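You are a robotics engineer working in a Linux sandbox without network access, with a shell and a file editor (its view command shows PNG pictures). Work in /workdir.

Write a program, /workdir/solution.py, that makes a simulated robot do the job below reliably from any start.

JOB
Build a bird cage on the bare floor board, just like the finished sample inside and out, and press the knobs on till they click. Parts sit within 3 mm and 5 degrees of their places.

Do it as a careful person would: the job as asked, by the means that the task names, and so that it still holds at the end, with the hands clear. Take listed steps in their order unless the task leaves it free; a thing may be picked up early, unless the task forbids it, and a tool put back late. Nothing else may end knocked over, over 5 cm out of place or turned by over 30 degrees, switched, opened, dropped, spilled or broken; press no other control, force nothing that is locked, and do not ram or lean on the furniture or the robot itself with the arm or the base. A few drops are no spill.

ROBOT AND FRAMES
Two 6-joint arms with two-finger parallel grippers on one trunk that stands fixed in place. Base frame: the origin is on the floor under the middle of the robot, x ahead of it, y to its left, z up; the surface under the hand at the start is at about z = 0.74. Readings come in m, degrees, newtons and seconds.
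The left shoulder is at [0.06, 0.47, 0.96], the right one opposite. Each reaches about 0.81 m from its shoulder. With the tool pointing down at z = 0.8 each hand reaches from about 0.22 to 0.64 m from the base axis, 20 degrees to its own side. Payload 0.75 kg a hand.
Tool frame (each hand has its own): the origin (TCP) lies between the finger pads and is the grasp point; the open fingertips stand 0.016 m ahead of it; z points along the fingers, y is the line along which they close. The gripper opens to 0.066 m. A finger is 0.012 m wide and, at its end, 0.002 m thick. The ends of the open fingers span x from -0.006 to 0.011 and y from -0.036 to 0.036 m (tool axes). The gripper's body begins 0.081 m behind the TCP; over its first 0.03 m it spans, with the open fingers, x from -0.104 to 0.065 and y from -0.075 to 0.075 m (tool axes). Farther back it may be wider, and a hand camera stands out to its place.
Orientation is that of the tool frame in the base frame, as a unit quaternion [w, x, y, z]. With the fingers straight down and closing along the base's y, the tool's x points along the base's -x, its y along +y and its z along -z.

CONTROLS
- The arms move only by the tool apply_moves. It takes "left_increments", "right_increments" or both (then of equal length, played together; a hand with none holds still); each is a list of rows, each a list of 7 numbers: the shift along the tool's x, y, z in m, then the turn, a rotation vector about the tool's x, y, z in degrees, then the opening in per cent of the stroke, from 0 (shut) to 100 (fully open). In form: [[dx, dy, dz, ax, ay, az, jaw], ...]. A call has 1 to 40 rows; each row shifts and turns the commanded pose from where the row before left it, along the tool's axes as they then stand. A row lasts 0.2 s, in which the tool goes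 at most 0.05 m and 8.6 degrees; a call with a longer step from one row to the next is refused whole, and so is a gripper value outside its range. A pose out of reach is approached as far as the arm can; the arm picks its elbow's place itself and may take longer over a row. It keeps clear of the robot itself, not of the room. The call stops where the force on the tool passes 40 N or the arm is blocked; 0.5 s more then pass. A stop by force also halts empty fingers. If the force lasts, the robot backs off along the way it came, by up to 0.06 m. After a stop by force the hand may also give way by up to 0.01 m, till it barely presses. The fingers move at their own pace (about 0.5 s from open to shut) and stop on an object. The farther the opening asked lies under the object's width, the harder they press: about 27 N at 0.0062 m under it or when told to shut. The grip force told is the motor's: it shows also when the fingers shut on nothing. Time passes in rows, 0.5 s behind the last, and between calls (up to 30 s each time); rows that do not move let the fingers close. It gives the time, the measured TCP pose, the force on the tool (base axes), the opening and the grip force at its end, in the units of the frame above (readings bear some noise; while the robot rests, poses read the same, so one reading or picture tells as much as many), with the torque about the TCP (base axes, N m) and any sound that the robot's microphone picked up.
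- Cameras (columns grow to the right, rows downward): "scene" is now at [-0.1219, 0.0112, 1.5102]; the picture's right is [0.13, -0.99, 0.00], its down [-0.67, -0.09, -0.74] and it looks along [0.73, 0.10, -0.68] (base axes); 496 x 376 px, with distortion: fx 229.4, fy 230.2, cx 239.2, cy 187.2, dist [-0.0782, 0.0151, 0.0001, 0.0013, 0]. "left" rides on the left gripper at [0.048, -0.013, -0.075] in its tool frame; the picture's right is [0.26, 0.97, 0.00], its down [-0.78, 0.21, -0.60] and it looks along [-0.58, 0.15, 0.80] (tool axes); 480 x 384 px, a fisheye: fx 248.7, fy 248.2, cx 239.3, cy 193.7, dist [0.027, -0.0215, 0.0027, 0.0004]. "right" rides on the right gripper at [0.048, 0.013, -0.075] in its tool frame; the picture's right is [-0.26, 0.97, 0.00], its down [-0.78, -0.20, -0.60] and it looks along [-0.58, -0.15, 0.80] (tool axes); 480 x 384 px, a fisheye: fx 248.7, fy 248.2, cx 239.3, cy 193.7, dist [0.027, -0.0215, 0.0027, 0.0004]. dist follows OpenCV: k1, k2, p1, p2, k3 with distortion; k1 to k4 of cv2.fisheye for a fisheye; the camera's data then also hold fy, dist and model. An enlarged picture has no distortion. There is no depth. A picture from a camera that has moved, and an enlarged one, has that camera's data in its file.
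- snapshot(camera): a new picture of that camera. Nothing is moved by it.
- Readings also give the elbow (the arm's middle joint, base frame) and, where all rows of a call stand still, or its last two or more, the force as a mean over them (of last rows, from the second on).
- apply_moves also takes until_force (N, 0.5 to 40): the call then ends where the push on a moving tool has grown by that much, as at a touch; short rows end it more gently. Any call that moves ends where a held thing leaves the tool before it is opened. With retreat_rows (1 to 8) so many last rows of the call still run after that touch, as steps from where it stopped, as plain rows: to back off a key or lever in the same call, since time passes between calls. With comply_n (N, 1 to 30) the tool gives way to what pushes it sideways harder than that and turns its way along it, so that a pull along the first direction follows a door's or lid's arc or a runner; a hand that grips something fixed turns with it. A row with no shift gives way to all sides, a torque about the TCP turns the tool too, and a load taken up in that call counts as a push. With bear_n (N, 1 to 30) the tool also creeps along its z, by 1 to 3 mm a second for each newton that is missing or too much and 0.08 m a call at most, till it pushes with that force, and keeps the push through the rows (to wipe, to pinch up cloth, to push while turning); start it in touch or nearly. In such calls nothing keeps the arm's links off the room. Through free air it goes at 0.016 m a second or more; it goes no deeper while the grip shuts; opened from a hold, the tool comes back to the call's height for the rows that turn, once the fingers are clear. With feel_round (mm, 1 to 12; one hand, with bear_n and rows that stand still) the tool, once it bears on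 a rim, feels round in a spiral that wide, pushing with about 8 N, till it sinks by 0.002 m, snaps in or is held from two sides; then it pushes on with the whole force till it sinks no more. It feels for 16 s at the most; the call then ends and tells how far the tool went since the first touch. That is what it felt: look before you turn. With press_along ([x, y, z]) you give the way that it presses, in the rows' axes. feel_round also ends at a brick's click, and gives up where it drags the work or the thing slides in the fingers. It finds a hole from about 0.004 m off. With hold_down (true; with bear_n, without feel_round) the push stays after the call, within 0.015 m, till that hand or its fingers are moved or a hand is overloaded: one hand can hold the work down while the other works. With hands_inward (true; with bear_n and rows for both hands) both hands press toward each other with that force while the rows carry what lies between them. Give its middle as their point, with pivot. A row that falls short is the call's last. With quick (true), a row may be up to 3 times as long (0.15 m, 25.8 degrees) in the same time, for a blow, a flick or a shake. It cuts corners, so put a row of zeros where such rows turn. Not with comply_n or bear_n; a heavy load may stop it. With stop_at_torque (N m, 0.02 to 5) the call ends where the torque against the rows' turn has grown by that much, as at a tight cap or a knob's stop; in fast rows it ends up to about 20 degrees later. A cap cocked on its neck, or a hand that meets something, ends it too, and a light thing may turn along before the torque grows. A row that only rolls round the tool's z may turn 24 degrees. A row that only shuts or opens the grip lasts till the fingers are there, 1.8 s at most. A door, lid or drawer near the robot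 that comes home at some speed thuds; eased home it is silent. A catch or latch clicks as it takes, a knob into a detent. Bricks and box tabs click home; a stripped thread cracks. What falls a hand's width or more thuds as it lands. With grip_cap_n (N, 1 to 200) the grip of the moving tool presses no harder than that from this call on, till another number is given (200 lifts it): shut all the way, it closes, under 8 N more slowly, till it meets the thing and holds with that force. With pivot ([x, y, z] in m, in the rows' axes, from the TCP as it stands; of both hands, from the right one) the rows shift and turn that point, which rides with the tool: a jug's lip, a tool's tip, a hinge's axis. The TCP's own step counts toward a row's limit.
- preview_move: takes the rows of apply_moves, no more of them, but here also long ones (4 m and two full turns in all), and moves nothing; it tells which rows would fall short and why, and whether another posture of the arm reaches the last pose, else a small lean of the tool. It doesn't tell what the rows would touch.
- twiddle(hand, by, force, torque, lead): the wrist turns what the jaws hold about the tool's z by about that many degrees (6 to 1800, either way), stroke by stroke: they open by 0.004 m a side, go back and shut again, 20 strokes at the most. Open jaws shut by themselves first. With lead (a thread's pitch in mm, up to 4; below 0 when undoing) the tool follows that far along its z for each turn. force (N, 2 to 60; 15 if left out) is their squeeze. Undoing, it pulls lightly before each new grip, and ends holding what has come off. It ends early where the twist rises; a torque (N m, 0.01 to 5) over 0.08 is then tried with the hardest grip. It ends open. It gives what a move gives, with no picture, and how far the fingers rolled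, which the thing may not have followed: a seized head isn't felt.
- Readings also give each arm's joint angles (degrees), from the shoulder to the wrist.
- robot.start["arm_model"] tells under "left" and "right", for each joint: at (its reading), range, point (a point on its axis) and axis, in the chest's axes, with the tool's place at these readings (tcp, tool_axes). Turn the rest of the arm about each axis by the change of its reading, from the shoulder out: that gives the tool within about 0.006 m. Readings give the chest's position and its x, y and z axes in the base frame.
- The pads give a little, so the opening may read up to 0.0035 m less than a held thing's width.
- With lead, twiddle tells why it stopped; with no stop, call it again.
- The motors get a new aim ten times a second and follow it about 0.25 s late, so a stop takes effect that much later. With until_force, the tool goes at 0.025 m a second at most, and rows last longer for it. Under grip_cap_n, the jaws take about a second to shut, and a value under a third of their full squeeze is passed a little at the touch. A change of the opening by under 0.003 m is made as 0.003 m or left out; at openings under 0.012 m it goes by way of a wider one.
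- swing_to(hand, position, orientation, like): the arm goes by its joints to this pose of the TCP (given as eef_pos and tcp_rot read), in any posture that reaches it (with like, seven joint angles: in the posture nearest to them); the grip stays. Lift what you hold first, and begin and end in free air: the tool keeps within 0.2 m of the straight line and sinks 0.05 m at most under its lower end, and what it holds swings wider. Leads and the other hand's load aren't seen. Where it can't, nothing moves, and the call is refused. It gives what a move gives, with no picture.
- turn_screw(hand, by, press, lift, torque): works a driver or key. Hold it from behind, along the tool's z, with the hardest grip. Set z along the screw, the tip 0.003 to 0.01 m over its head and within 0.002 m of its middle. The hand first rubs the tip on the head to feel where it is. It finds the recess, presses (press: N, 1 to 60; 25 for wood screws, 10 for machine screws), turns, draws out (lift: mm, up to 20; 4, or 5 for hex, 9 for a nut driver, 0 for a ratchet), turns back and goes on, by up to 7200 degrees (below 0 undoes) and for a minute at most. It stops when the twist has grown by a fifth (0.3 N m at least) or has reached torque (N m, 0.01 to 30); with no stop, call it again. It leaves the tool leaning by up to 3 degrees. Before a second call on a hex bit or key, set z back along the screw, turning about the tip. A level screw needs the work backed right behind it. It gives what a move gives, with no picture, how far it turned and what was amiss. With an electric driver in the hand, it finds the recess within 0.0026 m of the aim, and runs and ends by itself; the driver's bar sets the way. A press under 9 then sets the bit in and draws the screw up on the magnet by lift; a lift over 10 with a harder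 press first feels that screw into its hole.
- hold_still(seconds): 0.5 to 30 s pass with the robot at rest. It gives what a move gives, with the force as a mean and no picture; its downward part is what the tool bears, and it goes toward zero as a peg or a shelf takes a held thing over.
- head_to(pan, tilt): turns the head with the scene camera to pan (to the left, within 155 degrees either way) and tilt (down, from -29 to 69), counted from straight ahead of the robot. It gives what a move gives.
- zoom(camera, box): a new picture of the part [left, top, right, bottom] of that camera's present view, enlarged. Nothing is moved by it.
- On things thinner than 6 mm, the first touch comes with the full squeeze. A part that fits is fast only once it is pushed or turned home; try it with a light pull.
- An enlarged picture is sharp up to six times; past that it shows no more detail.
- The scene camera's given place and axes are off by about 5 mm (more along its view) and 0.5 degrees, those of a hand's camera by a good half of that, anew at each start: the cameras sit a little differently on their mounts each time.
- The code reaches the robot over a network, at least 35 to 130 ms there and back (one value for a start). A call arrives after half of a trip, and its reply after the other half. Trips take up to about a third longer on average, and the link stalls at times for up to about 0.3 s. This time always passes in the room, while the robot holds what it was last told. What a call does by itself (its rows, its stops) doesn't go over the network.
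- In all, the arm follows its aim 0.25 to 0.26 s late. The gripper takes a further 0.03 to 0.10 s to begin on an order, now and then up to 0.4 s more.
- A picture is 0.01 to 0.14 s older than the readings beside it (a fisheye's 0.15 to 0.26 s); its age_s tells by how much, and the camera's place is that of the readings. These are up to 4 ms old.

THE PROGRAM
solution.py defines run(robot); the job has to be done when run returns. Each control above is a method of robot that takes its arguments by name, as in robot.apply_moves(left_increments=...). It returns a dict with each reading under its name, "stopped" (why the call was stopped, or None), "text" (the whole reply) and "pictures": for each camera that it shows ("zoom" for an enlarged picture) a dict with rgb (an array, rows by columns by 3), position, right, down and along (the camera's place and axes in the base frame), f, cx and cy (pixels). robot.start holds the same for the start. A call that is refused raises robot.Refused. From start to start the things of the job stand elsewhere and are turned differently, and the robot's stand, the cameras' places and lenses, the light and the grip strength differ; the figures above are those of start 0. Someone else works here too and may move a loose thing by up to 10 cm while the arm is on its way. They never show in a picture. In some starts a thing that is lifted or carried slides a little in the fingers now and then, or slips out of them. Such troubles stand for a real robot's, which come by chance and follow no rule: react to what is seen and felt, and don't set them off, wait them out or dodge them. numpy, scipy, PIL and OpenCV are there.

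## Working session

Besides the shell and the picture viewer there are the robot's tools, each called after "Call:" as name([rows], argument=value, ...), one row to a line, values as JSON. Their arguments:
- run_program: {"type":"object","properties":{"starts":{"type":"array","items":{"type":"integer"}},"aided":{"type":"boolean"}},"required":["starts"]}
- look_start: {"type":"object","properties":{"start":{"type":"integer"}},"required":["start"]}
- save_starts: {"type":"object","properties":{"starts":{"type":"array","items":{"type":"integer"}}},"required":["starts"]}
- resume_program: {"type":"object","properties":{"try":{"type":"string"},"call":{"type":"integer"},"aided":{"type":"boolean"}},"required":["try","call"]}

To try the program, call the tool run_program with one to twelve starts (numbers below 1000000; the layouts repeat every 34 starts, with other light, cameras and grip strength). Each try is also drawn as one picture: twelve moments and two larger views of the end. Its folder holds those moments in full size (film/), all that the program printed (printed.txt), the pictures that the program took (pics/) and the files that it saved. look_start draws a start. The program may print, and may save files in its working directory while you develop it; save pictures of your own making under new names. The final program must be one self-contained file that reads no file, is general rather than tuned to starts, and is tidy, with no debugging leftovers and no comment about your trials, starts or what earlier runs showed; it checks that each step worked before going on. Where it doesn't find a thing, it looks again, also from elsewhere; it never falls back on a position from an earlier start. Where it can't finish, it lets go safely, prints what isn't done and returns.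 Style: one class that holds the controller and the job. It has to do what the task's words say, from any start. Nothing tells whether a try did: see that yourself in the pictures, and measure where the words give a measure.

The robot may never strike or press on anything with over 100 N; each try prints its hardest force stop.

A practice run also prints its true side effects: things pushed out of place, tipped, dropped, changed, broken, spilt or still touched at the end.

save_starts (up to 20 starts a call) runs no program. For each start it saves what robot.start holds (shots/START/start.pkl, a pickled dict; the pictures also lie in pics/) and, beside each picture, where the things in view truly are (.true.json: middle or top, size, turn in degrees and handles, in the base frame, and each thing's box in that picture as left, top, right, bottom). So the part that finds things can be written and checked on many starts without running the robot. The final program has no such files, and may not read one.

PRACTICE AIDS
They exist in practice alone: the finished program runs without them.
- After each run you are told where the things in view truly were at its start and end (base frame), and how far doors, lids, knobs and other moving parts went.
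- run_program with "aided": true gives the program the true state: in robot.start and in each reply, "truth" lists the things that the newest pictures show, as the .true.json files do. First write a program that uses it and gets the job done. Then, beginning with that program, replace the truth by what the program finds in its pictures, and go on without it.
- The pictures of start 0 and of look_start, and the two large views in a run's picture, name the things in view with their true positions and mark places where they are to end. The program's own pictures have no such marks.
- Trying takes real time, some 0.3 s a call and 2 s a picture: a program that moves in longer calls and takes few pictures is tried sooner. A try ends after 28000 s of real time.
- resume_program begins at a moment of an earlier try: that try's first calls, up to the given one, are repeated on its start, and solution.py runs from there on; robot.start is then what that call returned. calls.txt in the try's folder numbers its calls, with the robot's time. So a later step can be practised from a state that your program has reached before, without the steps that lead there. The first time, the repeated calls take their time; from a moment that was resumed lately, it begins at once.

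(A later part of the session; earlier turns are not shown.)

```bash
cd /workdir && cat src/b_shapes.py; cat src/z_dev.py; cat mk.sh final.sh
```

```text
# ---------------------------------------------------------------- shapes of the kit and the robot (mm)

ANY, GREEN, BROWN, PALE, RED, TEAL, DARK, ROUGH = range(8)
TABLE_Z = 0.74
SOCKETS = [(108, 68), (-108, 68), (-108, -68), (108, -68)]
PERCH_SOCKET, RECESS = (-45, 0), (52, 0)
TENON, POST_HEIGHT, PEG_TOP, WALL_HEIGHT, ROOF_THICKNESS = 13, 150, 174, 149, 8
KNOB_RADIUS, KNOB_LENGTH, CUP_HEIGHT, RECESS_DEPTH, GROOVE_FLOOR = 10.5, 27, 32, 14, 5.6


def piece(points, stuff, tone=1.0, cut=False):
    """A convex piece of a thing; with cut, a hollow in it."""
    points = np.asarray(points, float) * MM
    hull = ConvexHull(points)
    normals = hull.equations[:, :3]
    edges = [np.r_[points[np.delete(hull.simplices[i], k)].ravel(), normals[i], normals[j]]
             for i, others in enumerate(hull.neighbors) for k, j in enumerate(others)
             if j > i and normals[i] @ normals[j] < 0.9999]
    low, high = points.min(0), points.max(0)
    return SimpleNamespace(points=points, planes=np.unique(hull.equations.round(7), axis=0),
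                           edges=np.reshape(edges, (-1, 4, 3)), area=hull.area, stuff=stuff, tone=tone, cut=cut,
                           middle=(low + high) / 2, half=(high - low) / 2)


def block(xs, ys, zs, stuff=ROUGH, **more):
    xs, ys = [(-s, s) if np.isscalar(s) else s for s in (xs, ys)]
    return piece(list(itertools.product(xs, ys, zs)), stuff, **more)


def turned(profile, stuff, at=(0, 0), sides=24, axes=np.eye(4), **more):
    """A round piece from its (radius, height) profile."""
    angles = (np.arange(sides) + 0.5) * 2 * np.pi / sides
    return piece(apply(axes, [(at[0] + r * np.cos(a), at[1] + r * np.sin(a), z) for r, z in profile for a in angles]),
                 stuff, **more)


def shape(pieces, hull=None):
    """The pieces that show in pictures, and the boxes that must not be run into."""
    hull = [part for part in hull or pieces if not part.cut]
    return SimpleNamespace(pieces=pieces, middles=np.array([pose(part.middle) for part in hull]),
                           halves=np.array([part.half for part in hull]))


def wall_shape(half, door=False):
    inner = half - 12
    pieces = [block(xs, 3, (0, WALL_HEIGHT), PALE) for xs in ((-half, -inner), (inner, half))]
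    pieces += [block(inner, 3, zs, PALE) for zs in ((0, 13), (71, 78), (136, WALL_HEIGHT))]
    hull = [block(half, 3, (0, WALL_HEIGHT))]
    if door:
        pieces += [block(xs, 5, (13, 71), RED) for xs in ((-32, -23), (23, 32))]
        pieces += [block(23, 5, zs, RED) for zs in ((13, 22), (62, 71))]
        hull += [block(32, 5, (13, 71))]
    return shape(pieces, hull)


def finger_shape(side):
    """A finger whose pad lies in y = 0."""
    waist = [(-20.4, 5.15, -36), (18.4, 5, -36), (18.3, 25.5, -36), (-12, 22, -36)]
    tip = [(-1.7, 0, 16.1), (8.1, 0, 16.1), (-1.7, 2.5, 16.1), (8.1, 2, 16.1)]
    root = [(x, y, z) for x, z in ((-22, -73), (29, -73), (29, -52)) for y in (8, 28)]
    pieces = [piece(np.multiply(waist + end, (1, side, 1)), stuff) for end, stuff in ((tip, DARK), (root, ROUGH))]
    slices = [block((-1.7 - 0.34 * (16 - back), 8.1 + 0.2 * (16 - back)), (0, side * (2.3 + 0.44 * (16 - back))),
                    (back, front)) for front, back in ((16, 12), (12, 5), (5, -5), (-5, -19), (-19, -35))]
    return shape(pieces, slices + [block((-23, 32), (0, side * 28), (-73, -35))])


def all_shapes():
    board = [block(125, 85, (-20, 0), BROWN), block(35, (-103, -85), (-18.5, -1.5), RED)]
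    for at in SOCKETS + [PERCH_SOCKET]:
        board += [turned([(7.3 * 2 ** 0.5, 0.01), (5.8 * 2 ** 0.5, -1.5)], BROWN, at, 4, tone=0.9, cut=True),
                  turned([(5.8 * 2 ** 0.5, -1.49), (5.8 * 2 ** 0.5, -14)], BROWN, at, 4, tone=0.3, cut=True)]
    board += [turned([(21.2, 0.01), (19.6, -1.6)], BROWN, RECESS, tone=0.7, cut=True),
              turned([(19.6, -1.59), (19.6, -RECESS_DEPTH)], BROWN, RECESS, tone=0.5, cut=True)]
    strips = ((-10, -3.6), (3.6, 10))
    post = [block(5.6, 5.6, (-TENON, POST_HEIGHT), BROWN, tone=0.7),
            turned([(4, POST_HEIGHT), (4, PEG_TOP - 2), (2.6, PEG_TOP)], PALE)]
    post_hull = post + [block(10, 10, (0, POST_HEIGHT))]
    post += [block(xs, ys, (0, POST_HEIGHT), BROWN) for xs in strips for ys in strips]
    perch = [block(5.6, 5.6, (-TENON, 62), PALE), block(9.7, 9.7, (0, 4), PALE),
             turned([(5, -50), (5, 50)], PALE, (0, 65), axes=about(0, 90))]
    cup = [turned([(18.5, 0), (19.1, 5), (19.1, CUP_HEIGHT)], TEAL),
           turned([(16, 3), (16, CUP_HEIGHT + 0.01)], TEAL, tone=0.6, cut=True)]
    knob = [turned([(KNOB_RADIUS, 0), (KNOB_RADIUS, 18.4), (8.9, 22.8), (4.7, 26.4), (1, KNOB_LENGTH)], RED),
            turned([(6.2, -0.01), (4.1, 2.2)], RED, tone=0.8, cut=True),
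            turned([(4.1, 2.19), (4.1, 16)], RED, tone=0.3, cut=True)]
    top = (-ROOF_THICKNESS, 0)
    roof = [block(125, ys, top, PALE) for ys in ((-83, -53), (53, 83))]
    roof += [block(xs, 53, top, PALE) for xs in ((-125, -99), (-13, 13), (99, 125))]
    roof += [turned([(10.5, 0), (5.5, 23)], BROWN), turned([(5.5, 23), (11.8, 27), (11.8, 30.5), (8, 33)], BROWN)]
    roof += [turned([(4.7, 0.01), (4.7, -ROOF_THICKNESS)], ANY, at, tone=0.4, cut=True) for at in SOCKETS]
    rails = ((-53, -37), (37, 53))
    rack_base = [block(53, 125, (-8, 0), PALE, tone=0.8)]
    wall_rack = rack_base + [block(xs, ys, (0, 22), PALE, tone=0.8) for xs in rails for ys in (
        (-125, -108.7), (-101.3, -38.7), (-31.3, 31.3), (38.7, 101.3), (108.7, 125))]
    hand = [block(26, 75, (-108, -73)), block((26, 66), 26, (-101, -78)),
            block((-106, -26), 28, (-136, -81)), block((-42, 24), 28, (-175, -108))]
    return {"board": shape(board), "post": shape(post, post_hull), "perch": shape(perch), "cup": shape(cup),
            "knob": shape(knob), "roof": shape(roof, [block(125, 83, top), block(12, 12, (0, 33))]),
            "short wall": wall_shape(62), "long wall": wall_shape(102), "door wall": wall_shape(102, True),
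            "cage": shape([block(125, 85, (0, 185))]),
            "post rack": shape([block(126, 30, (-20, 0), PALE, tone=0.9)]),
            "wall rack": shape(wall_rack, rack_base + [block(xs, 125, (0, 22)) for xs in rails]),
            "platform": shape([block((-300, 200), 650, (0, 835))]),
            "upper arm": shape([block((-30, 30), 52, (-25, 325)), block((30, 90), 45, (275, 325))]),
            "forearm": shape([block(28, 52, (-25, 200))]), "wrist": shape([block(28, 42, (0, 115))]),
            "knuckle": shape([block(30, 36, (-20, 30))]), "hand": shape(hand),
            "finger 1": finger_shape(1), "finger -1": finger_shape(-1)}


SHAPES = all_shapes()
ROOF_TOP = POST_HEIGHT + ROOF_THICKNESS
# The finished cage: each part's place on the board (mm), its turn, and the turn after which it looks the same.
DESIGN = ([("perch", (*PERCH_SOCKET, 0), 0, 180), ("cup", (*RECESS, -RECESS_DEPTH), 0, 30)]
          + [("post", (*at, 0), 0, 90) for at in SOCKETS]
          + [("short wall", (x, 0, 0), 90, 180) for x in (-108, 108)]
          + [("door wall", (0, -68, 0), 0, 180), ("long wall", (0, 68, 0), 0, 180), ("roof", (0, 0, ROOF_TOP), 0, 180)]
          + [("knob", (*at, ROOF_TOP), 0, 15) for at in SOCKETS])
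# What the racks hold, and how each loose thing rests on the table.
RACKED = {"post rack": [("perch", (-100, 0, 0), 0)] + [("post", (x, 0, 0), 0) for x in (-50, 0, 50, 100)],
          "wall rack": [(kind, (0, y, 0), 0) for kind, y in
                        (("short wall", -105), ("short wall", -35), ("door wall", 35), ("long wall", 105))]}
RESTS = {kind: shift(z=TABLE_Z + height * MM) for kind, height in
         (("board", 20), ("post rack", 20), ("wall rack", 8), ("roof", ROOF_THICKNESS), ("cup", 0))}
RESTS["knob"] = shift(-KNOB_LENGTH / 2 * MM, 0, TABLE_Z + KNOB_RADIUS * MM) @ about(1, 90)
# How far each part may sit from its nominal pose in its holder, along and about its own axes (mm, degrees).
PLAY = {"post": ((0.3, 0.3, 0.1), (0.3, 0.3, 2)), "perch": ((0.3, 0.3, 0.1), (0.3, 0.3, 2)),
        "wall": ((0.6, 0.6, 0.1), (0.4, 0.1, 0.5)), "cup": ((0.8, 0.8, 0.1), 0), "knob": (0.6, 0.5),
        "roof": ((0.8, 0.8, 0.2), (0.1, 0.1, 0.5))}
FEET = np.array([(x, y, 0) for x, y in SOCKETS]) * MM  # what of the board has to stay over the table
TABLE_REACH = (1.0, 0.72)  # how far ahead and to either side things are looked for


# ---------------------------------------------------------------- frames and the doubt about them

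def frame(name, local=np.eye(4), parent=None, kind=None):
    """A pose that may ride on another one and may have a shape."""
    return SimpleNamespace(name=name, local=local.copy(), parent=parent, kind=kind, shape=SHAPES.get(kind), slot=None)


def world(thing):
    return thing.local if thing.parent is None else world(thing.parent) @ thing.local


def put(thing, T):
    thing.local = T.copy() if thing.parent is None else inv(world(thing.parent)) @ T


def attach(thing, parent):
    T = world(thing)
    thing.parent = parent
    put(thing, T)


def rides_on(thing, other):
    return thing is not None and (thing is other or rides_on(thing.parent, other))


def loosen(belief, thing, place, turn, axes=np.eye(4), afresh=False, pivot=None):
    """Add to the doubt about a frame's pose on its parent, or begin it afresh.

    It is given in mm along the axes, and in degrees about them at the pivot or else at the frame's origin.
    """
    if thing.slot is None:
        thing.slot = slice(len(belief.cov), len(belief.cov) + 6)
        belief.frames.append(thing)
        belief.cov = np.pad(belief.cov, (0, 6))
    if afresh:
        belief.cov[thing.slot] = belief.cov[:, thing.slot] = 0
    own = np.kron(np.eye(2), world(thing)[:3, :3].T @ axes[:3, :3])
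    if pivot is not None:
        own[:3, 3:] = np.cross(apply(inv(world(thing)), pivot), own[3:, 3:].T).T
    root = own * np.r_[np.ones(3) * place * MM, np.ones(3) * turn * DEG]
    belief.cov[thing.slot, thing.slot] += root @ root.T


def leverage(belief, thing):
    """How the belief's entries shift and turn the thing, as twists at the base's origin."""
    out = np.zeros((6, len(belief.cov)))
    while thing is not None:
        if thing.slot is not None:
            T = world(thing)
            out[:, thing.slot] = np.kron(np.eye(2), T[:3, :3])
            out[:3, thing.slot][:, 3:] = np.cross(T[:3, :3].T, -T[:3, 3]).T
        thing = thing.parent
    return out


def corners(things):
    """The corners of the things' boxes."""
    return np.vstack([apply(world(thing) @ T, CUBE * half) for thing in things
                      for T, half in zip(thing.shape.middles, thing.shape.halves)])


def samples(thing, T=None):
    """Points spread through a thing's boxes, where it is or at the given pose."""
    grid = np.array(list(itertools.product((-1, 0, 1), repeat=3)))
    return np.vstack([apply((world(thing) if T is None else T) @ middle, grid * half)
                      for middle, half in zip(thing.shape.middles, thing.shape.halves)])


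def feet_of(part):
    """Points of a part's lowest face, in its own frame."""
    points = samples(part, np.eye(4))
    return points[points[:, 2] < points[:, 2].min() + 0.1 * MM]


def middle_of(thing):
    """The middle of a thing in its own frame."""
    points = samples(thing, np.eye(4))
    return (points.min(0) + points.max(0)) / 2


def lies(thing):
    """Whether a thing lies on its side."""
    return abs(world(thing)[2, 2]) < 0.7


def at_rest(part, T):
    """The pose in which a part usually rests on the table that is most like this one."""
    return flat(*apply(T, middle_of(part))[:2], 0, heading(T[:, 2 if part.kind == "knob" else 0])) @ RESTS[part.kind]


def spun(thing, T, step):
    """A thing's pose, turned about the upright through its middle in steps of so many degrees."""
    middle = apply(T, middle_of(thing))
    return pose(middle) @ about(2, np.arange(0, 360, step)) @ pose(-middle) @ T


def ill_seated(part):
    """Ways in which a part may sit in or on its seat: too high, askew, and a wall also to one side or leaning over."""
    poses = [shift(z=z) @ about(0, angle) for z in (0, 0.007, 0.014) for angle in (0, -7, 7)]
    if "wall" in part.kind:
        poses += [shift(x, 0, z) @ about(0, angle) for x in np.arange(-0.075, 0.076, 0.015)
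                  for z, angle in ((0, 0), (0.022, -28), (0.022, 28))]
    return poses


def fallen_poses(part, count, chance):
    """Ways in which a part may lie on the table over the origin: most of them flat, some propped up."""
    points, turns = samples(part, np.eye(4)), Rotation.create_group("O").as_matrix()
    flatness = np.ptp(points @ turns[:, 2].T, axis=0) ** -1.5
    tilts = Rotation.from_rotvec(chance.standard_normal((count, 3)) * chance.choice((0, 0.1, 0.5), (count, 1)))
    poses = np.tile(np.eye(4), (count, 1, 1))
    poses[:, :3, :3] = tilts.as_matrix() @ turns[chance.choice(len(turns), count, p=flatness / flatness.sum())]
    poses = poses @ pose(-middle_of(part))
    poses[:, 2, 3] = TABLE_Z - (poses[:, 2, :3] @ points.T).min(1)
    return about(2, chance.uniform(0, 360, count)) @ poses


def remember(belief):
    return [(thing, thing.local.copy()) for thing in belief.frames], belief.cov.copy()


def recall(belief, memory):
    for thing, local in memory[0]:
        thing.local = local.copy()
    belief.cov = np.pad(memory[1], (0, len(belief.cov) - len(memory[1])))



import pickle, time, io, base64, zlib, sys
np.set_printoptions(precision=2, suppress=True, linewidth=200)
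_fit = fit
LOG = []
VERBOSE = [True]
def centre(thing): return apply(world(thing), middle_of(thing))
def short(n): return n.replace(' of the ', '/').replace(' rack', 'R').replace('sample', 'S')
def overlay(view, things, targets, scale=1.5):
    im = cv2.resize(view.lens['rgb'], None, fx=scale, fy=scale, interpolation=cv2.INTER_CUBIC)
    m = edge_marks(view, things, targets, most=1500)
    if m:
        find_edges(m, 4); ok = ((m.score > .1) & (np.abs(m.place) < 1.3)).any(1)
        for p, o in zip(m.uv, ok):
            c = (p + .5) * scale - .5
            cv2.circle(im, (int(c[0] * 16), int(c[1] * 16)), 12, (0, 255, 255) if o else (255, 0, 255), -1, cv2.LINE_AA, 4)
    return im
def upgrade(d):
    for a in d.arms: a.failures = getattr(a, 'failures', 0)
    for p in d.parts:
        if not hasattr(p, 'rack'):
            p.rack = next((r for r in d.racks if r.name in p.name), None)
            p.racked = p.rack and flat(*np.multiply(RACKED[p.rack.kind][int(p.name.split(' of ')[0][-1]) - 1][1], MM), 0)
class Dev(CageBuilder):
    n = 0; calls = 0
    def call(self, control, **a):
        r = super().call(control, **a); self.calls += 1; self.last = {k: v for k, v in r.items() if k != 'pictures'}; self.now = r.get('time_s', 0) or getattr(self, 'now', 0)
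        for l in r['text'].splitlines():
            if control not in ('zoom', 'snapshot') and not l.startswith(('left_', 'right_', 'time_s', 'chest', 'head pan', 'left joints', 'right joints', 'stops so far', 'stopped in')): print('  TEXT', self.calls, l[:200])
        if r.get('stopped'): print('  STOP', self.calls, control, r['stopped'])
        return r
    def note(self, tag, views, targets, text):
        self.n += 1
        print(f'  [{self.n}@{self.calls}] {tag}', '+'.join(v.camera.name for v in views), text)
        if not views: return
        ims = [overlay(v, self.scenery(), targets) for v in views]; H = max(i.shape[0] for i in ims)
        cv2.imwrite(f'v{self.n:03d}.jpg', np.hstack([np.pad(i, ((0, H - i.shape[0]), (0, 0), (0, 0))) for i in ims])[..., ::-1], [1, 88])
    def match(self, views, targets, *a, **k):
        before = world(targets[0]).copy(); t = time.process_time()
        r = super().match(views, targets, *a, **k)
        d = difference(world(targets[0]), before)
        self.note('match', views, targets, ('ok ' if r.good else 'BAD ') + ' '.join(f'{short(x.name)}:{r.match[x.name]:.2f}/{r.count[x.name]}' for x in targets[:3]) + f' all {r.overall:.2f} strain {r.strain:.1f} moved {d[:3]/MM} {d[3:]/DEG} {time.process_time()-t:.1f}s')
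        return r
    def best_of(self, group, poses, views, *a, **k):
        t = time.process_time(); r = super().best_of(group, poses, views, *a, **k)
        self.note('best_of', views, group, f'{short(group[0].name)} n={len(poses)} worth {r:.2f} at {centre(group[0])/MM} {heading(world(group[0])[:,0]):.0f} {time.process_time()-t:.1f}s')
        return r
    def drive(self, arm, path, force=(0, 0, 0), touching=False):
        if arm.held and not touching: self.drop_on_way(arm, path)
        j0, aim0 = arm.joints.copy(), arm.aim.copy()
        r = super().drive(arm, path, force, touching)
        LOG.append(dict(arm=arm.name, j0=j0, aim0=aim0, path=path, force=np.array(force), touching=touching, j1=arm.joints.copy(), aim1=arm.aim.copy(), held=arm.held and arm.held.kind, stopped=r, call=self.calls, lag=(arm.drift.copy(), arm.friction.copy()), f=self.last[arm.name + '_force']))
        return r
    def report(self):
        for a in self.arms: print(a.name, 'offsets', self.offsets(a), 'mount', difference(a.camera.local, a.bracket)[:3] / MM, a.friction)
    def dump(self, name):
        r, self.robot = self.robot, None
        for c in [self.head] + [a.camera for a in self.arms]: c.lens = dict(c.lens, rgb=np.zeros_like(c.lens['rgb']))
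        pickle.dump(self.__dict__, open(name, 'wb')); self.robot = r
    fails = 0
    def look_round(self):
        if self.head is None: super().look_round()
    def attempt(self, step, *a):
        def traced(*a):
            try: step(*a)
            except ValueError: import traceback; traceback.print_exc(file=sys.stdout); raise
        return super().attempt(traced, *a)
    dropped = ()
    def drop_on_way(self, arm, path):
        kind = arm.held.kind.split()[-1]
        if kind in DROPS and kind not in self.dropped and len(path) > 12 and self.site is not None:
            self.dropped += (kind,)
            chance = np.random.default_rng(int(abs(arm.joints[0]) * 1000))
            self.drive(arm, path[:int(len(path) * chance.uniform(.15, .95))], touching=True)
            self.drop(arm)
    def drop(self, arm):
        part = arm.held; print('== DROP', part.name, 'at', centre(part) / MM)
        arm.held = None; self.send(arm, [[0.] * 6 + [min(100, (arm.width + .008) / STROKE * 100)]] * 6); self.send(arm, [[0.] * 6 + [arm.jaw]] * 3); self.lose(part)
        raise RuntimeError('dropped for practice')
    def take(self, plan):
        fresh = plan.arm.held is None and self.other(plan.arm).held is None
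        super().take(plan); kind = plan.part.kind.split()[-1] + '^'
        if fresh and kind in DROPS and kind not in self.dropped: self.dropped += (kind,); self.drop(plan.arm)
    def guesses(self, part, views):
        t = time.process_time(); r = super().guesses(part, views)
        print(f'  [g@{self.calls}]', short(part.name), '+'.join(v.camera.name for v in views), ' '.join(f'{w:.2f}@{np.rint(apply(T, middle_of(part)) / MM).astype(int)}' for T, w in r[:3]), f'{time.process_time()-t:.1f}s')
        return r
    def find_fallen(self, part, views):
        super().find_fallen(part, views)
        print(f'== @{self.calls} [{self.n}] fallen', short(part.name), *((centre(part) / MM, 'up', world(part)[2, :3]) if part in self.things else ('not found',)))
    def review(self):
        self.dump(f'ck{self.calls:03d}.pkl'); self.steps -= 1
        if self.steps < 0: raise KeyboardInterrupt
        super().review()
    def recover(self, *a, **k):
        self.fails += 1; self.dump(f'fail{self.calls:03d}.pkl')
        if self.fails > MAXFAIL: raise KeyboardInterrupt
        super().recover(*a, **k)
    def say(self, what, plan):
        g = world(plan.part) @ plan.grip
        print(f'== @{self.calls} t={self.now:.0f} {what} {short(plan.part.name)} {plan.arm.name} cost {plan.cost:.1f} tilt {np.arccos(np.clip(-g[2,2],-1,1))/DEG:.0f}', f'width {plan.how.width/MM:.0f} to {plan.path[-1][:2,3]/MM} {heading(plan.path[-1][:,0]):.0f}' if what == 'pull' else f'to {plan.goal[:3,3]/MM}')
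    def fit_part(self, plan): self.say('fit', plan); super().fit_part(plan)
    def hand_over(self, plan):
        plan.goal = plan.onward.start; self.say('pass', plan); super().hand_over(plan)
    def lay_aside(self, plan): self.say('aside', plan); super().lay_aside(plan)
    def straighten(self, plan): print(f'== @{self.calls} straighten {short(plan.part.name)} {plan.arm.name} {plan.cost:.1f}'); super().straighten(plan)
    def press(self, place): print(f'== @{self.calls} press {place.part.name}'); super().press(place)
    def pull(self, plan): self.say('pull', plan); super().pull(plan)
    def set_jaws(self, arm, width, *a, **k):
        r = super().set_jaws(arm, width, *a, **k)
        if width == 0 or abs(arm.width - width) > .003: print(f'   jaws @{self.calls} {width/MM:.0f} -> {arm.width/MM:.1f}')
        return r
MAXFAIL = 24
#!/bin/bash
# mk.sh [checkpoint] [steps] : dev build
cd /workdir; cat src/[a-h]_*.py src/z_dev.py > solution.py
python3 - "$@" <<'P' >> solution.py
import sys,base64,zlib
a=sys.argv[1:]+['','','']
print('CK=%r'%(base64.b64encode(zlib.compress(open(a[0],'rb').read())).decode() if a[0] not in('','-') else None))
print('STEPS=%s'%(a[1] or 999))
print('DROPS=%r'%a[2].split(','))
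P
cat src/run_dev.py >> solution.py; python3 -m py_compile solution.py
#!/bin/bash
# final.sh [out] : tidy build (drops the diagnostic lines)
cd /workdir; out=${1:-solution.py}
python3 - "$out" <<'P'
import glob,re,sys
s=''.join(open(f).read() for f in sorted(glob.glob('src/[a-h]_*.py')))
s=''.join(l for l in s.splitlines(True) if not l.lstrip().startswith('print("   ') and not l.rstrip().endswith('#DEV'))
s=s.rstrip()+'\n\n\ndef run(robot):\n    CageBuilder(robot).build()\n'
s=re.sub(r'\n{4,}','\n\n\n',s)
open(sys.argv[1],'w').write(s)
P
python3 -m py_compile $out && wc $out
```

View /workdir/runs/047_start204/film.png

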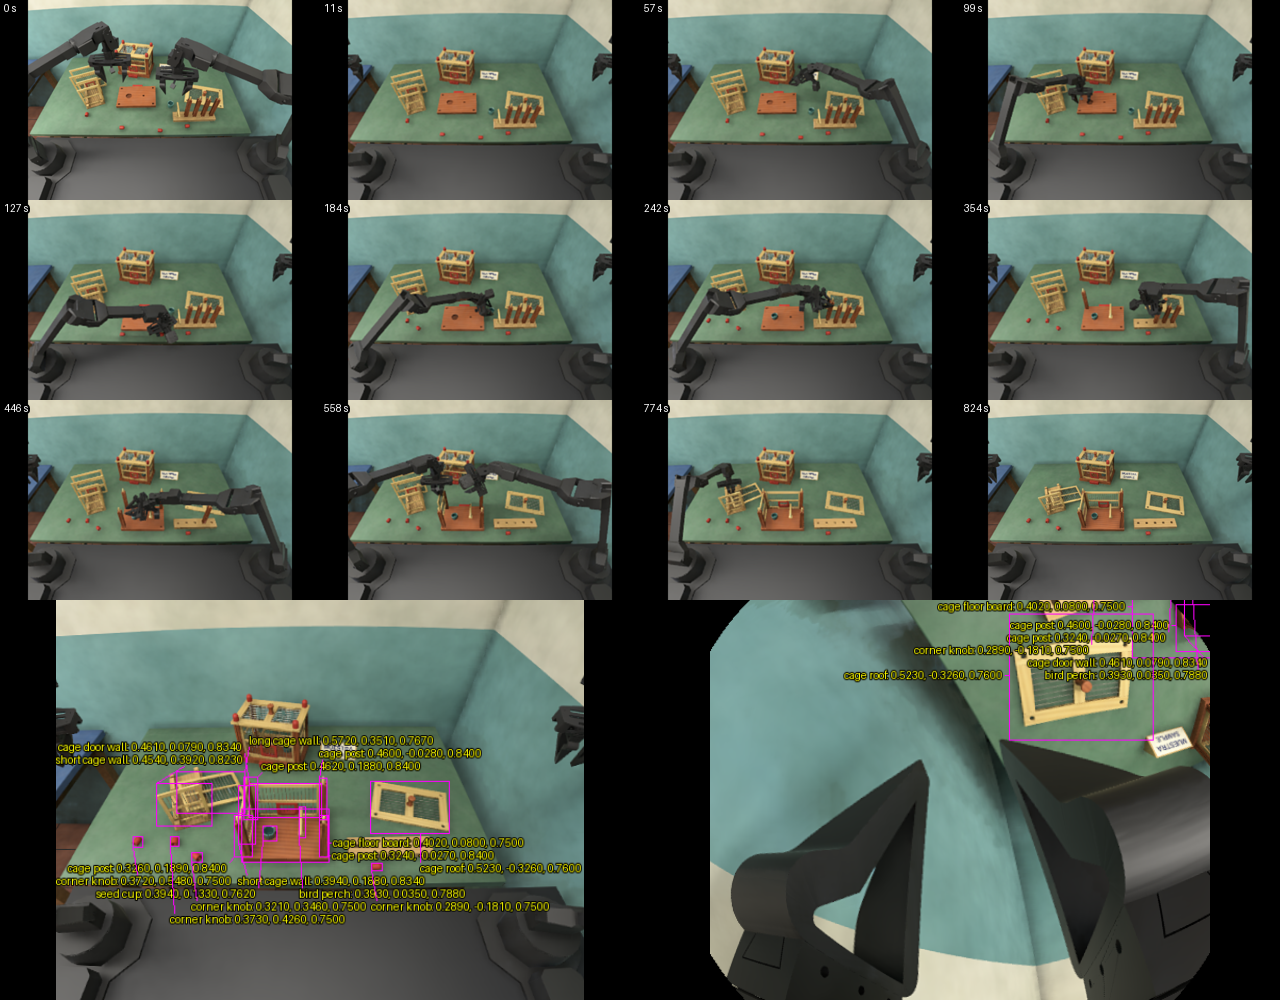

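```bash
cd /workdir && cat src/e_move.py; cat src/run_dev.py
```

```text
# ---------------------------------------------------------------- the robot at its job

class CageBuilder:
    """Controls the arms and the cameras, and builds the cage. A step that fails raises RuntimeError."""

    def __init__(self, robot):
        self.robot = robot
        self.chance = np.random.default_rng(0)
        self.belief = SimpleNamespace(frames=[], cov=np.zeros((0, 0)))
        self.arms = [self.new_arm("left", -1), self.new_arm("right", 1)]
        self.read(robot.start)
        for arm in self.arms:
            arm.camera = self.new_camera(arm.name, robot.start["pictures"][arm.name], arm.tool)
            arm.bracket = arm.camera.local.copy()
            loosen(self.belief, arm.camera, 5, 0.3)
        self.head = self.edge = self.site = None
        self.stale = True  # whether some thing's place has to be found anew
        self.things = [frame("platform", kind="platform")]  # those whose places are known
        self.kit, self.fallen, self.clicks = [], [], 0
        self.pulls = 0
        self.setbacks = 0  # steps that have failed since a part was last put in its place
        self.board = self.new_group("board", "board")
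        self.sample = self.new_group("board", "sample", DESIGN)
        self.racks = [self.new_group(kind, kind, RACKED[kind]) for kind in RACKED]
        for name in ("roof", "cup", "knob 1", "knob 2", "knob 3", "knob 4"):
            self.new_group(name.split()[0], name)
        self.parts = [thing for thing in self.kit if thing.kind in {kind for kind, *_ in DESIGN}
                      and thing.parent is not self.sample]
        for part in self.parts:
            part.rack, part.racked = part.parent, part.local.copy()
            if part.parent:
                self.seat(part, part.parent, world(part))
        self.places = [frame(kind, flat(*np.multiply(place, MM), yaw), self.board, kind) for kind, place, yaw, _ in DESIGN]
        for place, (*_, symmetry) in zip(self.places, DESIGN):
            place.symmetry, place.part, place.fast, place.tries = symmetry, None, place.kind != "knob", 0

    def new_arm(self, name, side):
        arm = SimpleNamespace(name=name, side=side, signs=np.array([side, 1, 1, side, 1, side]), seats=[], links=[],
                              mount=shift(0.06, -0.47 * side, 0.96), jaw=100.0, squeeze=200, aim=None,
                              adrift=True, held=None, grip_width=0.0, failures=0, opening=STROKE, visited=[],
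                              drift=np.zeros(6), friction=np.ones(6))
        arm.shoulder = link = frame(name + " shoulder", arm.mount)
        loosen(self.belief, link, 4, 0.35)
        for k, (axis, kind, deviation) in enumerate(zip(JOINT_AXES, LINK_KINDS, JOINT_DOUBT)):
            arm.seats.append(frame(f"{name} joint {k}", parent=link))
            link = frame(f"{name} link {k}", parent=arm.seats[-1], kind=kind)
            loosen(self.belief, link, 0, deviation * np.eye(3)[axis])
            arm.links.append(link)
        arm.tool = frame(name + " hand", TOOL, link, "hand")
        loosen(self.belief, arm.tool, 0.3, 0.06)
        arm.fingers = [frame(f"{name} finger {s}", parent=arm.tool, kind=f"finger {s}") for s in (1, -1)]
        arm.body = [link for link in arm.links if link.shape] + [arm.tool] + arm.fingers
        return arm

    def new_camera(self, name, lens, parent=None):
        camera = frame(name, parent=parent)
        put(camera, lens_pose(lens))
        camera.lens, camera.tint, camera.tints = lens, np.zeros(2), []
        self.view_of(camera, lens)
        return camera

    def new_group(self, kind, name, riders=()):
        """A thing that rests on the table, with others that ride on it; its place is still unknown."""
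        lead = frame(name, RESTS[kind], kind=kind)
        self.kit += [lead] + [frame(f"{sort} {k + 1} of the {name}", flat(*np.multiply(place, MM), yaw), lead, sort)
                              for k, (sort, place, yaw, *_) in enumerate(riders)]
        return lead

    def group_of(self, lead):
        return [lead] + [thing for thing in self.kit if thing is not lead and rides_on(thing, lead)]

    def other(self, arm):
        return self.arms[arm is self.arms[0]]

    # ------------------------------------------------------------ readings

    def call(self, control, **arguments):
        reply = getattr(self.robot, control)(**arguments)
        if "left_eef_pos" in reply:
            self.read(reply)
        return reply

    def read(self, reply):
        for arm in self.arms:
            arm.joints = np.delete(reply[arm.name + "_joint angles"], 2) * arm.signs
            turn = Rotation.from_quat(np.roll(reply[arm.name + "_tcp_rot"], -1)).as_matrix()
            self.refine_joints(arm, pose(reply[arm.name + "_eef_pos"], turn), 0.05)
            arm.width = reply[arm.name + "_gripper_width"]
            for finger, side in zip(arm.fingers, (1, -1)):
                finger.local = shift(0, side * arm.width / 2)

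    @staticmethod
    def refine_joints(arm, tool, degrees):
        """Make the rounded joint readings agree with a reading of the tool's pose that is good to so many degrees."""
        links = chain(arm.mount, arm.joints)
        weight = 1 / np.repeat([0.1 * MM, degrees * DEG], 3)
        rates = joint_rates(links, tool[:3, 3]) * DEG * weight[:, None]
        arm.joints = arm.joints + np.linalg.solve(rates.T @ rates + np.eye(6) / 0.04 ** 2,
                                                  rates.T @ (weight * difference(tool, links[6])))
        for seat, link, axis, angle in zip(arm.seats, LINKS, JOINT_AXES, arm.joints):
            seat.local = link @ about(axis, angle)

    @staticmethod
    def offsets(arm):
        """How far the joints truly stand from their readings."""
        return rotvec(np.array([link.local for link in arm.links]))[np.arange(6), JOINT_AXES] / DEG

    def links_at(self, arm, joints):
        return chain(world(arm.shoulder), joints + self.offsets(arm))

    def joints_for(self, arm, tools):
        return wrap(postures(world(arm.shoulder), tools) - self.offsets(arm))

    # ------------------------------------------------------------ room to move

    def obstacles(self, arm, but=(), other_arm=True):
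        things = self.things + (self.other(arm).body if other_arm else [])
        return boxes_of([thing for thing in things if thing is not arm.held and thing not in but])

    def arm_boxes(self, arm, joints, width=None):
        """The boxes of the arm and its hand for each set of joint angles."""
        links = self.links_at(arm, joints)
        width = np.broadcast_to(max(arm.width, arm.jaw * STROKE / 100) if width is None else width, len(links))
        carriers = [links[:, k] for k, kind in enumerate(LINK_KINDS) if kind] + [links[:, 6]]
        for side in (1, -1):
            carriers.append(links[:, 6].copy())
            carriers[-1][:, :3, 3] += side * width[:, None] / 2 * links[:, 6, :3, 1]
        poses = np.concatenate([T[:, None] @ part.shape.middles for T, part in zip(carriers, arm.body)], 1)
        return poses, np.concatenate([part.shape.halves for part in arm.body])

    def gaps(self, arm, joints, obstacles, width=None, enough=0.04):
        return least_gaps(*self.arm_boxes(arm, joints, width), obstacles, True, enough)

    def loaded_gaps(self, arm, joints, obstacles):
        gaps = self.gaps(arm, joints, obstacles)
        if arm.held:
            poses = self.links_at(arm, joints)[:, 6:] @ arm.held.local @ arm.held.shape.middles
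            gaps = np.minimum(gaps, least_gaps(poses, arm.held.shape.halves, obstacles))
        return gaps

    def exits(self, arm, joints):
        """Joint angles that lead up and out of a posture."""
        T = self.links_at(arm, joints)[6]
        tools = [shift(z=up) @ T @ shift(z=-back) for up in (0.03, 0.07, 0.12, 0.18, 0.25) for back in (0, 0.06)]
        lifted = self.joints_for(arm, np.array(tools))[:, int(joints[4] < 0)]
        raised = joints - np.outer((8, 16, 24, 34), (0, 1, -0.5, 0, 0, 0))
        return np.vstack([lifted[np.isfinite(awkwardness(lifted))], raised])

    def route(self, arm, goal, margin=0.02):
        """Joint angles to pass through on a free way to the goal, from a random road map that is checked lazily."""
        obstacles, ends = self.obstacles(arm), np.array([arm.joints, goal])
        end_gaps = self.loaded_gaps(arm, ends, obstacles)
        ups = self.links_at(arm, ends)[:, 6, 2, :3]
        steady = 0.8 if arm.held and arm.held.kind in ("cup", "roof") else 0

        def free(joints):
            away = length((joints[:, None] - ends) * JOINT_SWEEP)
            need = np.minimum(margin, (np.minimum(end_gaps - 0.003, end_gaps / 2) + 0.08 * np.maximum(away - 0.03, 0)).min(1))
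            tools = self.links_at(arm, joints)[:, 6]
            level = (tools[:, 2, :3] @ ups.T).max(1) > steady * ups[0] @ ups[1]
            return (self.loaded_gaps(arm, joints, obstacles) >= need) & level & (tools[:, 0, 3] > 0.12)

        exits = [self.exits(arm, joints) for joints in ends]
        nodes, blocked, clear = ends, {}, set()
        for count, spread in ((0, 0), (40, 0.3), (80, 0.7), (120, 1.4)):
            first, last = [side[self.chance.integers(len(side), size=count)] for side in exits]
            more = first + np.clip(self.chance.uniform(-0.3, 1.3, (count, 1)), 0, 1) * (last - first)
            more += spread * self.chance.uniform(0, 1, (count, 1)) * (
                self.chance.standard_normal((count, 6)) * (18, 16, 22, 14, 16, 16) + (0, -16, 6, 0, 0, 0))
            more = np.vstack([more, *exits]) if count and len(nodes) == 2 else more
            more = more[np.isfinite(awkwardness(more))]
            nodes = np.vstack([nodes, more[free(more)]]) if len(more) else nodes
            spans = length((nodes[:, None] - nodes) * JOINT_SWEEP)
            cost = spans + 0.06 + sum(nearness(nodes * JOINT_SWEEP, spot * JOINT_SWEEP) for spot in blocked.values())
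            for _ in range(1 + count // 2):
                for i, j in blocked:
                    cost[i, j] = cost[j, i] = 0
                before, way = dijkstra(cost, indices=1, return_predecessors=True)[1], [0]
                if before[0] < 0:
                    break
                while way[-1] != 1:
                    way.append(before[way[-1]])
                for i, j in zip(way, way[1:]):
                    if (i, j) not in clear:
                        steps = np.linspace(nodes[i], nodes[j], 3 + int(spans[i, j] / 0.012))
                        hits = steps[~free(steps)]
                        if len(hits):
                            blocked[i, j] = hits[len(hits) // 2]
                            cost += nearness(nodes * JOINT_SWEEP, blocked[i, j] * JOINT_SWEEP)
                            break
                        clear.add((i, j))
                else:
                    return nodes[way]
        return None

    # ------------------------------------------------------------ moving

    def paced(self, arm, knots, pace):
        """Joint angles for each row along the knots, easing in and out; a pace of 1 is about 0.15 m/s."""
        tools = self.links_at(arm, knots)[:, 6]
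        turns = length(rotvec(inv(tools[:-1]) @ tools[1:])) / DEG
        steps = np.max([length(np.diff(tools[:, :3, 3], axis=0)) / 0.03, turns / 5.5,
                        np.abs(np.diff(knots, axis=0)).max(1) / 7], axis=0)
        total = np.r_[0, np.cumsum(steps + 1e-9)]
        count = int(1.2 * total[-1] / pace) + 2
        speed = np.minimum(np.minimum(np.arange(count) + 1, count - np.arange(count) - 0.5), 3.5)
        return np.stack([np.interp(np.cumsum(speed) / speed.sum() * total[-1], total, q) for q in knots.T], 1)

    def drive(self, arm, path, force=(0, 0, 0), touching=False):
        """Command joint angles row by row, ahead of them by their lag; with a force, so that the tool pushes so."""
        rows, steps = [], np.diff(np.vstack([arm.joints, path]), axis=0)
        for k, (joints, direction) in enumerate(zip(path, np.sign(steps) * (np.abs(steps).sum(0) > LEAST_TURNS))):
            links = chain(arm.mount, joints)
            rates = joint_rates(links, links[6, :3, 3])
            torques = gravity_torques(links) - (k + 1) / len(path) * np.dot(force, rates[:3])
            band = SOFTNESS[1] + SOFTNESS[2] * np.abs(torques)
            command = joints - SOFTNESS[0] * torques + direction * band * arm.friction
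            start, goal = arm.aim, nudged(chain(arm.mount, command)[6], -arm.drift)
            twist = difference(goal, start)
            count = 1 + int(max(length(twist[:3]) / 0.049, length(twist[3:]) / DEG / 8.4))
            for part in np.arange(1, count + 1) / count:
                row = inv(arm.aim) @ between(start, goal, part)
                rows.append([*row[:3, 3].tolist(), *(rotvec(row) / DEG).tolist(), arm.jaw])
                arm.aim = arm.aim @ row
        stopped = self.send(arm, rows)
        errors = (arm.joints - path[-1]) * np.abs(direction)
        if not touching and not stopped and np.abs(errors).max() < 2:
            most = np.repeat([2 * MM, 0.45 * DEG], 3)
            arm.drift += (0.1 if self.parked(arm) else 0.27) * np.clip(rates @ errors * DEG, -most, most)
            arm.friction = np.clip(arm.friction - 0.03 * np.clip(errors, -0.45, 0.45) * direction / band, 0.6, 1.6)
        return stopped

    def send(self, arm, rows, **options):
        """Run rows, and tell whether they were stopped; the commanded pose is then no longer known well."""
        for first in range(0, len(rows), 40):
            reply = self.call("apply_moves", **{arm.name + "_increments": rows[first:first + 40]}, **options)
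            self.clicks += any(sound in reply["text"].partition("heard")[2] for sound in ("snap", "click"))
            if reply["stopped"]:
                arm.aim, arm.adrift = chain(arm.mount, arm.joints)[6], True
                break
        loosen(self.belief, arm.tool, 0.08, 0.02)
        if arm.held and (arm.width < 0.3 * arm.grip_width or "left the tool" in str(reply["stopped"])):
            part, arm.held = arm.held, None
            self.lose(part)
            raise RuntimeError(f"the {part.name} has slipped out of the fingers")
        return bool(reply["stopped"])

    def swing(self, arm, joints):
        """Go to joint angles by the robot's own joint move, after which the commanded pose is known."""
        T = chain(arm.mount, joints)[6]
        turn = np.roll(Rotation.from_matrix(T[:3, :3]).as_quat(), 1)
        try:
            self.call("swing_to", hand=arm.name, position=T[:3, 3].tolist(), orientation=turn.tolist(),
                      like=np.insert(joints * arm.signs, 2, 0).tolist())
        except self.robot.Refused as refusal:
            raise RuntimeError(f"the {arm.name} arm can't swing: {refusal}") from refusal
        arm.aim, arm.adrift = T, False

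    def travel(self, arm, goal):
        """Go through free air to the joint angles."""
        for _ in range(3):
            if arm.adrift and self.loaded_gaps(arm, arm.joints[None], self.obstacles(arm))[0] > 0.02:
                self.swing(arm, arm.joints)
            way = self.route(arm, goal)
            if way is None and not self.parked(self.other(arm)) and not self.other(arm).held:
                self.park(self.other(arm))
                way = self.route(arm, goal)
            if way is None:
                way = self.route(arm, goal, 0.008)
            if way is None:
                raise RuntimeError(f"the {arm.name} arm finds no free way")
            legs = [self.paced(arm, np.linspace(a, b, 12), 0.8 if arm.held else 1.2) for a, b in zip(way, way[1:])]
            self.drive(arm, np.vstack(legs))
            arm.tool.local = TOOL.copy()
            loosen(self.belief, arm.tool, 0.3, 0.06, afresh=True)
            if np.abs(arm.joints - goal).max() < 3 and not arm.adrift:
                return
            arm.adrift = True
        raise RuntimeError(f"the {arm.name} arm doesn't get to its goal")

    def line(self, arm, *goals):
        """Joint angles that take the tool along straight lines through the poses; None if it can't go so."""
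        tools = [world(arm.tool)]
        for goal in goals:
            start, twist = tools[-1], difference(goal, tools[-1])
            count = 1 + int(length(twist[:3]) / 0.008 + length(twist[3:]) / DEG / 3)
            tools += [between(start, goal, part) for part in np.arange(1, count + 1) / count]
        knots = self.joints_for(arm, np.array(tools) @ inv(arm.tool.local) @ TOOL)[:, int(arm.joints[4] < 0)]
        knots[0] = arm.joints
        inside = np.all((knots > JOINT_LIMITS[0] + 1) & (knots < JOINT_LIMITS[1] - 1))
        return knots if inside and np.abs(np.diff(knots, axis=0)).max() < 20 else None

    def slide(self, arm, *goals, pace=0.4, **how):
        knots = self.line(arm, *goals)
        if knots is None:
            raise RuntimeError(f"the {arm.name} arm can't move straight there")
        return self.drive(arm, self.paced(arm, knots, pace), **how)

    def set_jaws(self, arm, width, squeeze=None):
        """Open or shut the fingers to a width, pressing no harder than the squeeze."""
        arm.jaw = float(np.clip(100 * width / STROKE, 0, 100))
        options = {} if squeeze in (None, arm.squeeze) else {"grip_cap_n": squeeze}
        arm.squeeze = squeeze or arm.squeeze
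        return self.send(arm, [[0.0] * 6 + [arm.jaw]] * 3, **options)

    @staticmethod
    def parking(arm):
        return np.array([-8.0 * arm.side, -25, 100, 0, 95, 0])

    def parked(self, arm):
        return np.abs(arm.joints - self.parking(arm)).max() < 4

    def park(self, arm):
        if not self.parked(arm):
            self.travel(arm, self.parking(arm))

    def park_both(self):
        for arm in self.arms:
            self.park(arm)

def run(robot):
    if DROPS[0].isdigit():
        r = np.random.default_rng(int(np.sum(robot.start['pictures']['scene']['rgb'])))
        DROPS[:] = r.choice([k + m for k in ('post', 'post', 'perch', 'wall', 'wall', 'cup', 'knob', 'roof') for m in ('', '^')], int(DROPS[0]), replace=False).tolist(); print('DROPS', DROPS)
    if CK:
        d = Dev.__new__(Dev); d.__dict__.update(pickle.loads(zlib.decompress(base64.b64decode(CK)))); d.robot = robot
        for t in d.kit + d.places + d.scenery(): t.shape = SHAPES.get(t.kind)
        [d.__dict__.setdefault(k, v) for k, v in dict(stale=False, fallen=[], pulls=0, setbacks=0).items()]
        for a in d.arms: a.__dict__.setdefault('drift', np.zeros(6)); a.__dict__.setdefault('friction', np.ones(6))
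        upgrade(d); d.read(robot.start)
    else: d = Dev(robot)
    d.steps = STEPS
    try: d.build()
    except KeyboardInterrupt: pass
    except Exception:
        import traceback; traceback.print_exc(file=sys.stdout)
    print('END', sum(p.part is not None for p in d.places), 'clicked', d.clicks, 'fails', d.fails, 'cpu', round(time.process_time()))
    pickle.dump(LOG, open('drives.pkl', 'wb'))
    d.dump('end.pkl'); print(' \n' * 900)
```

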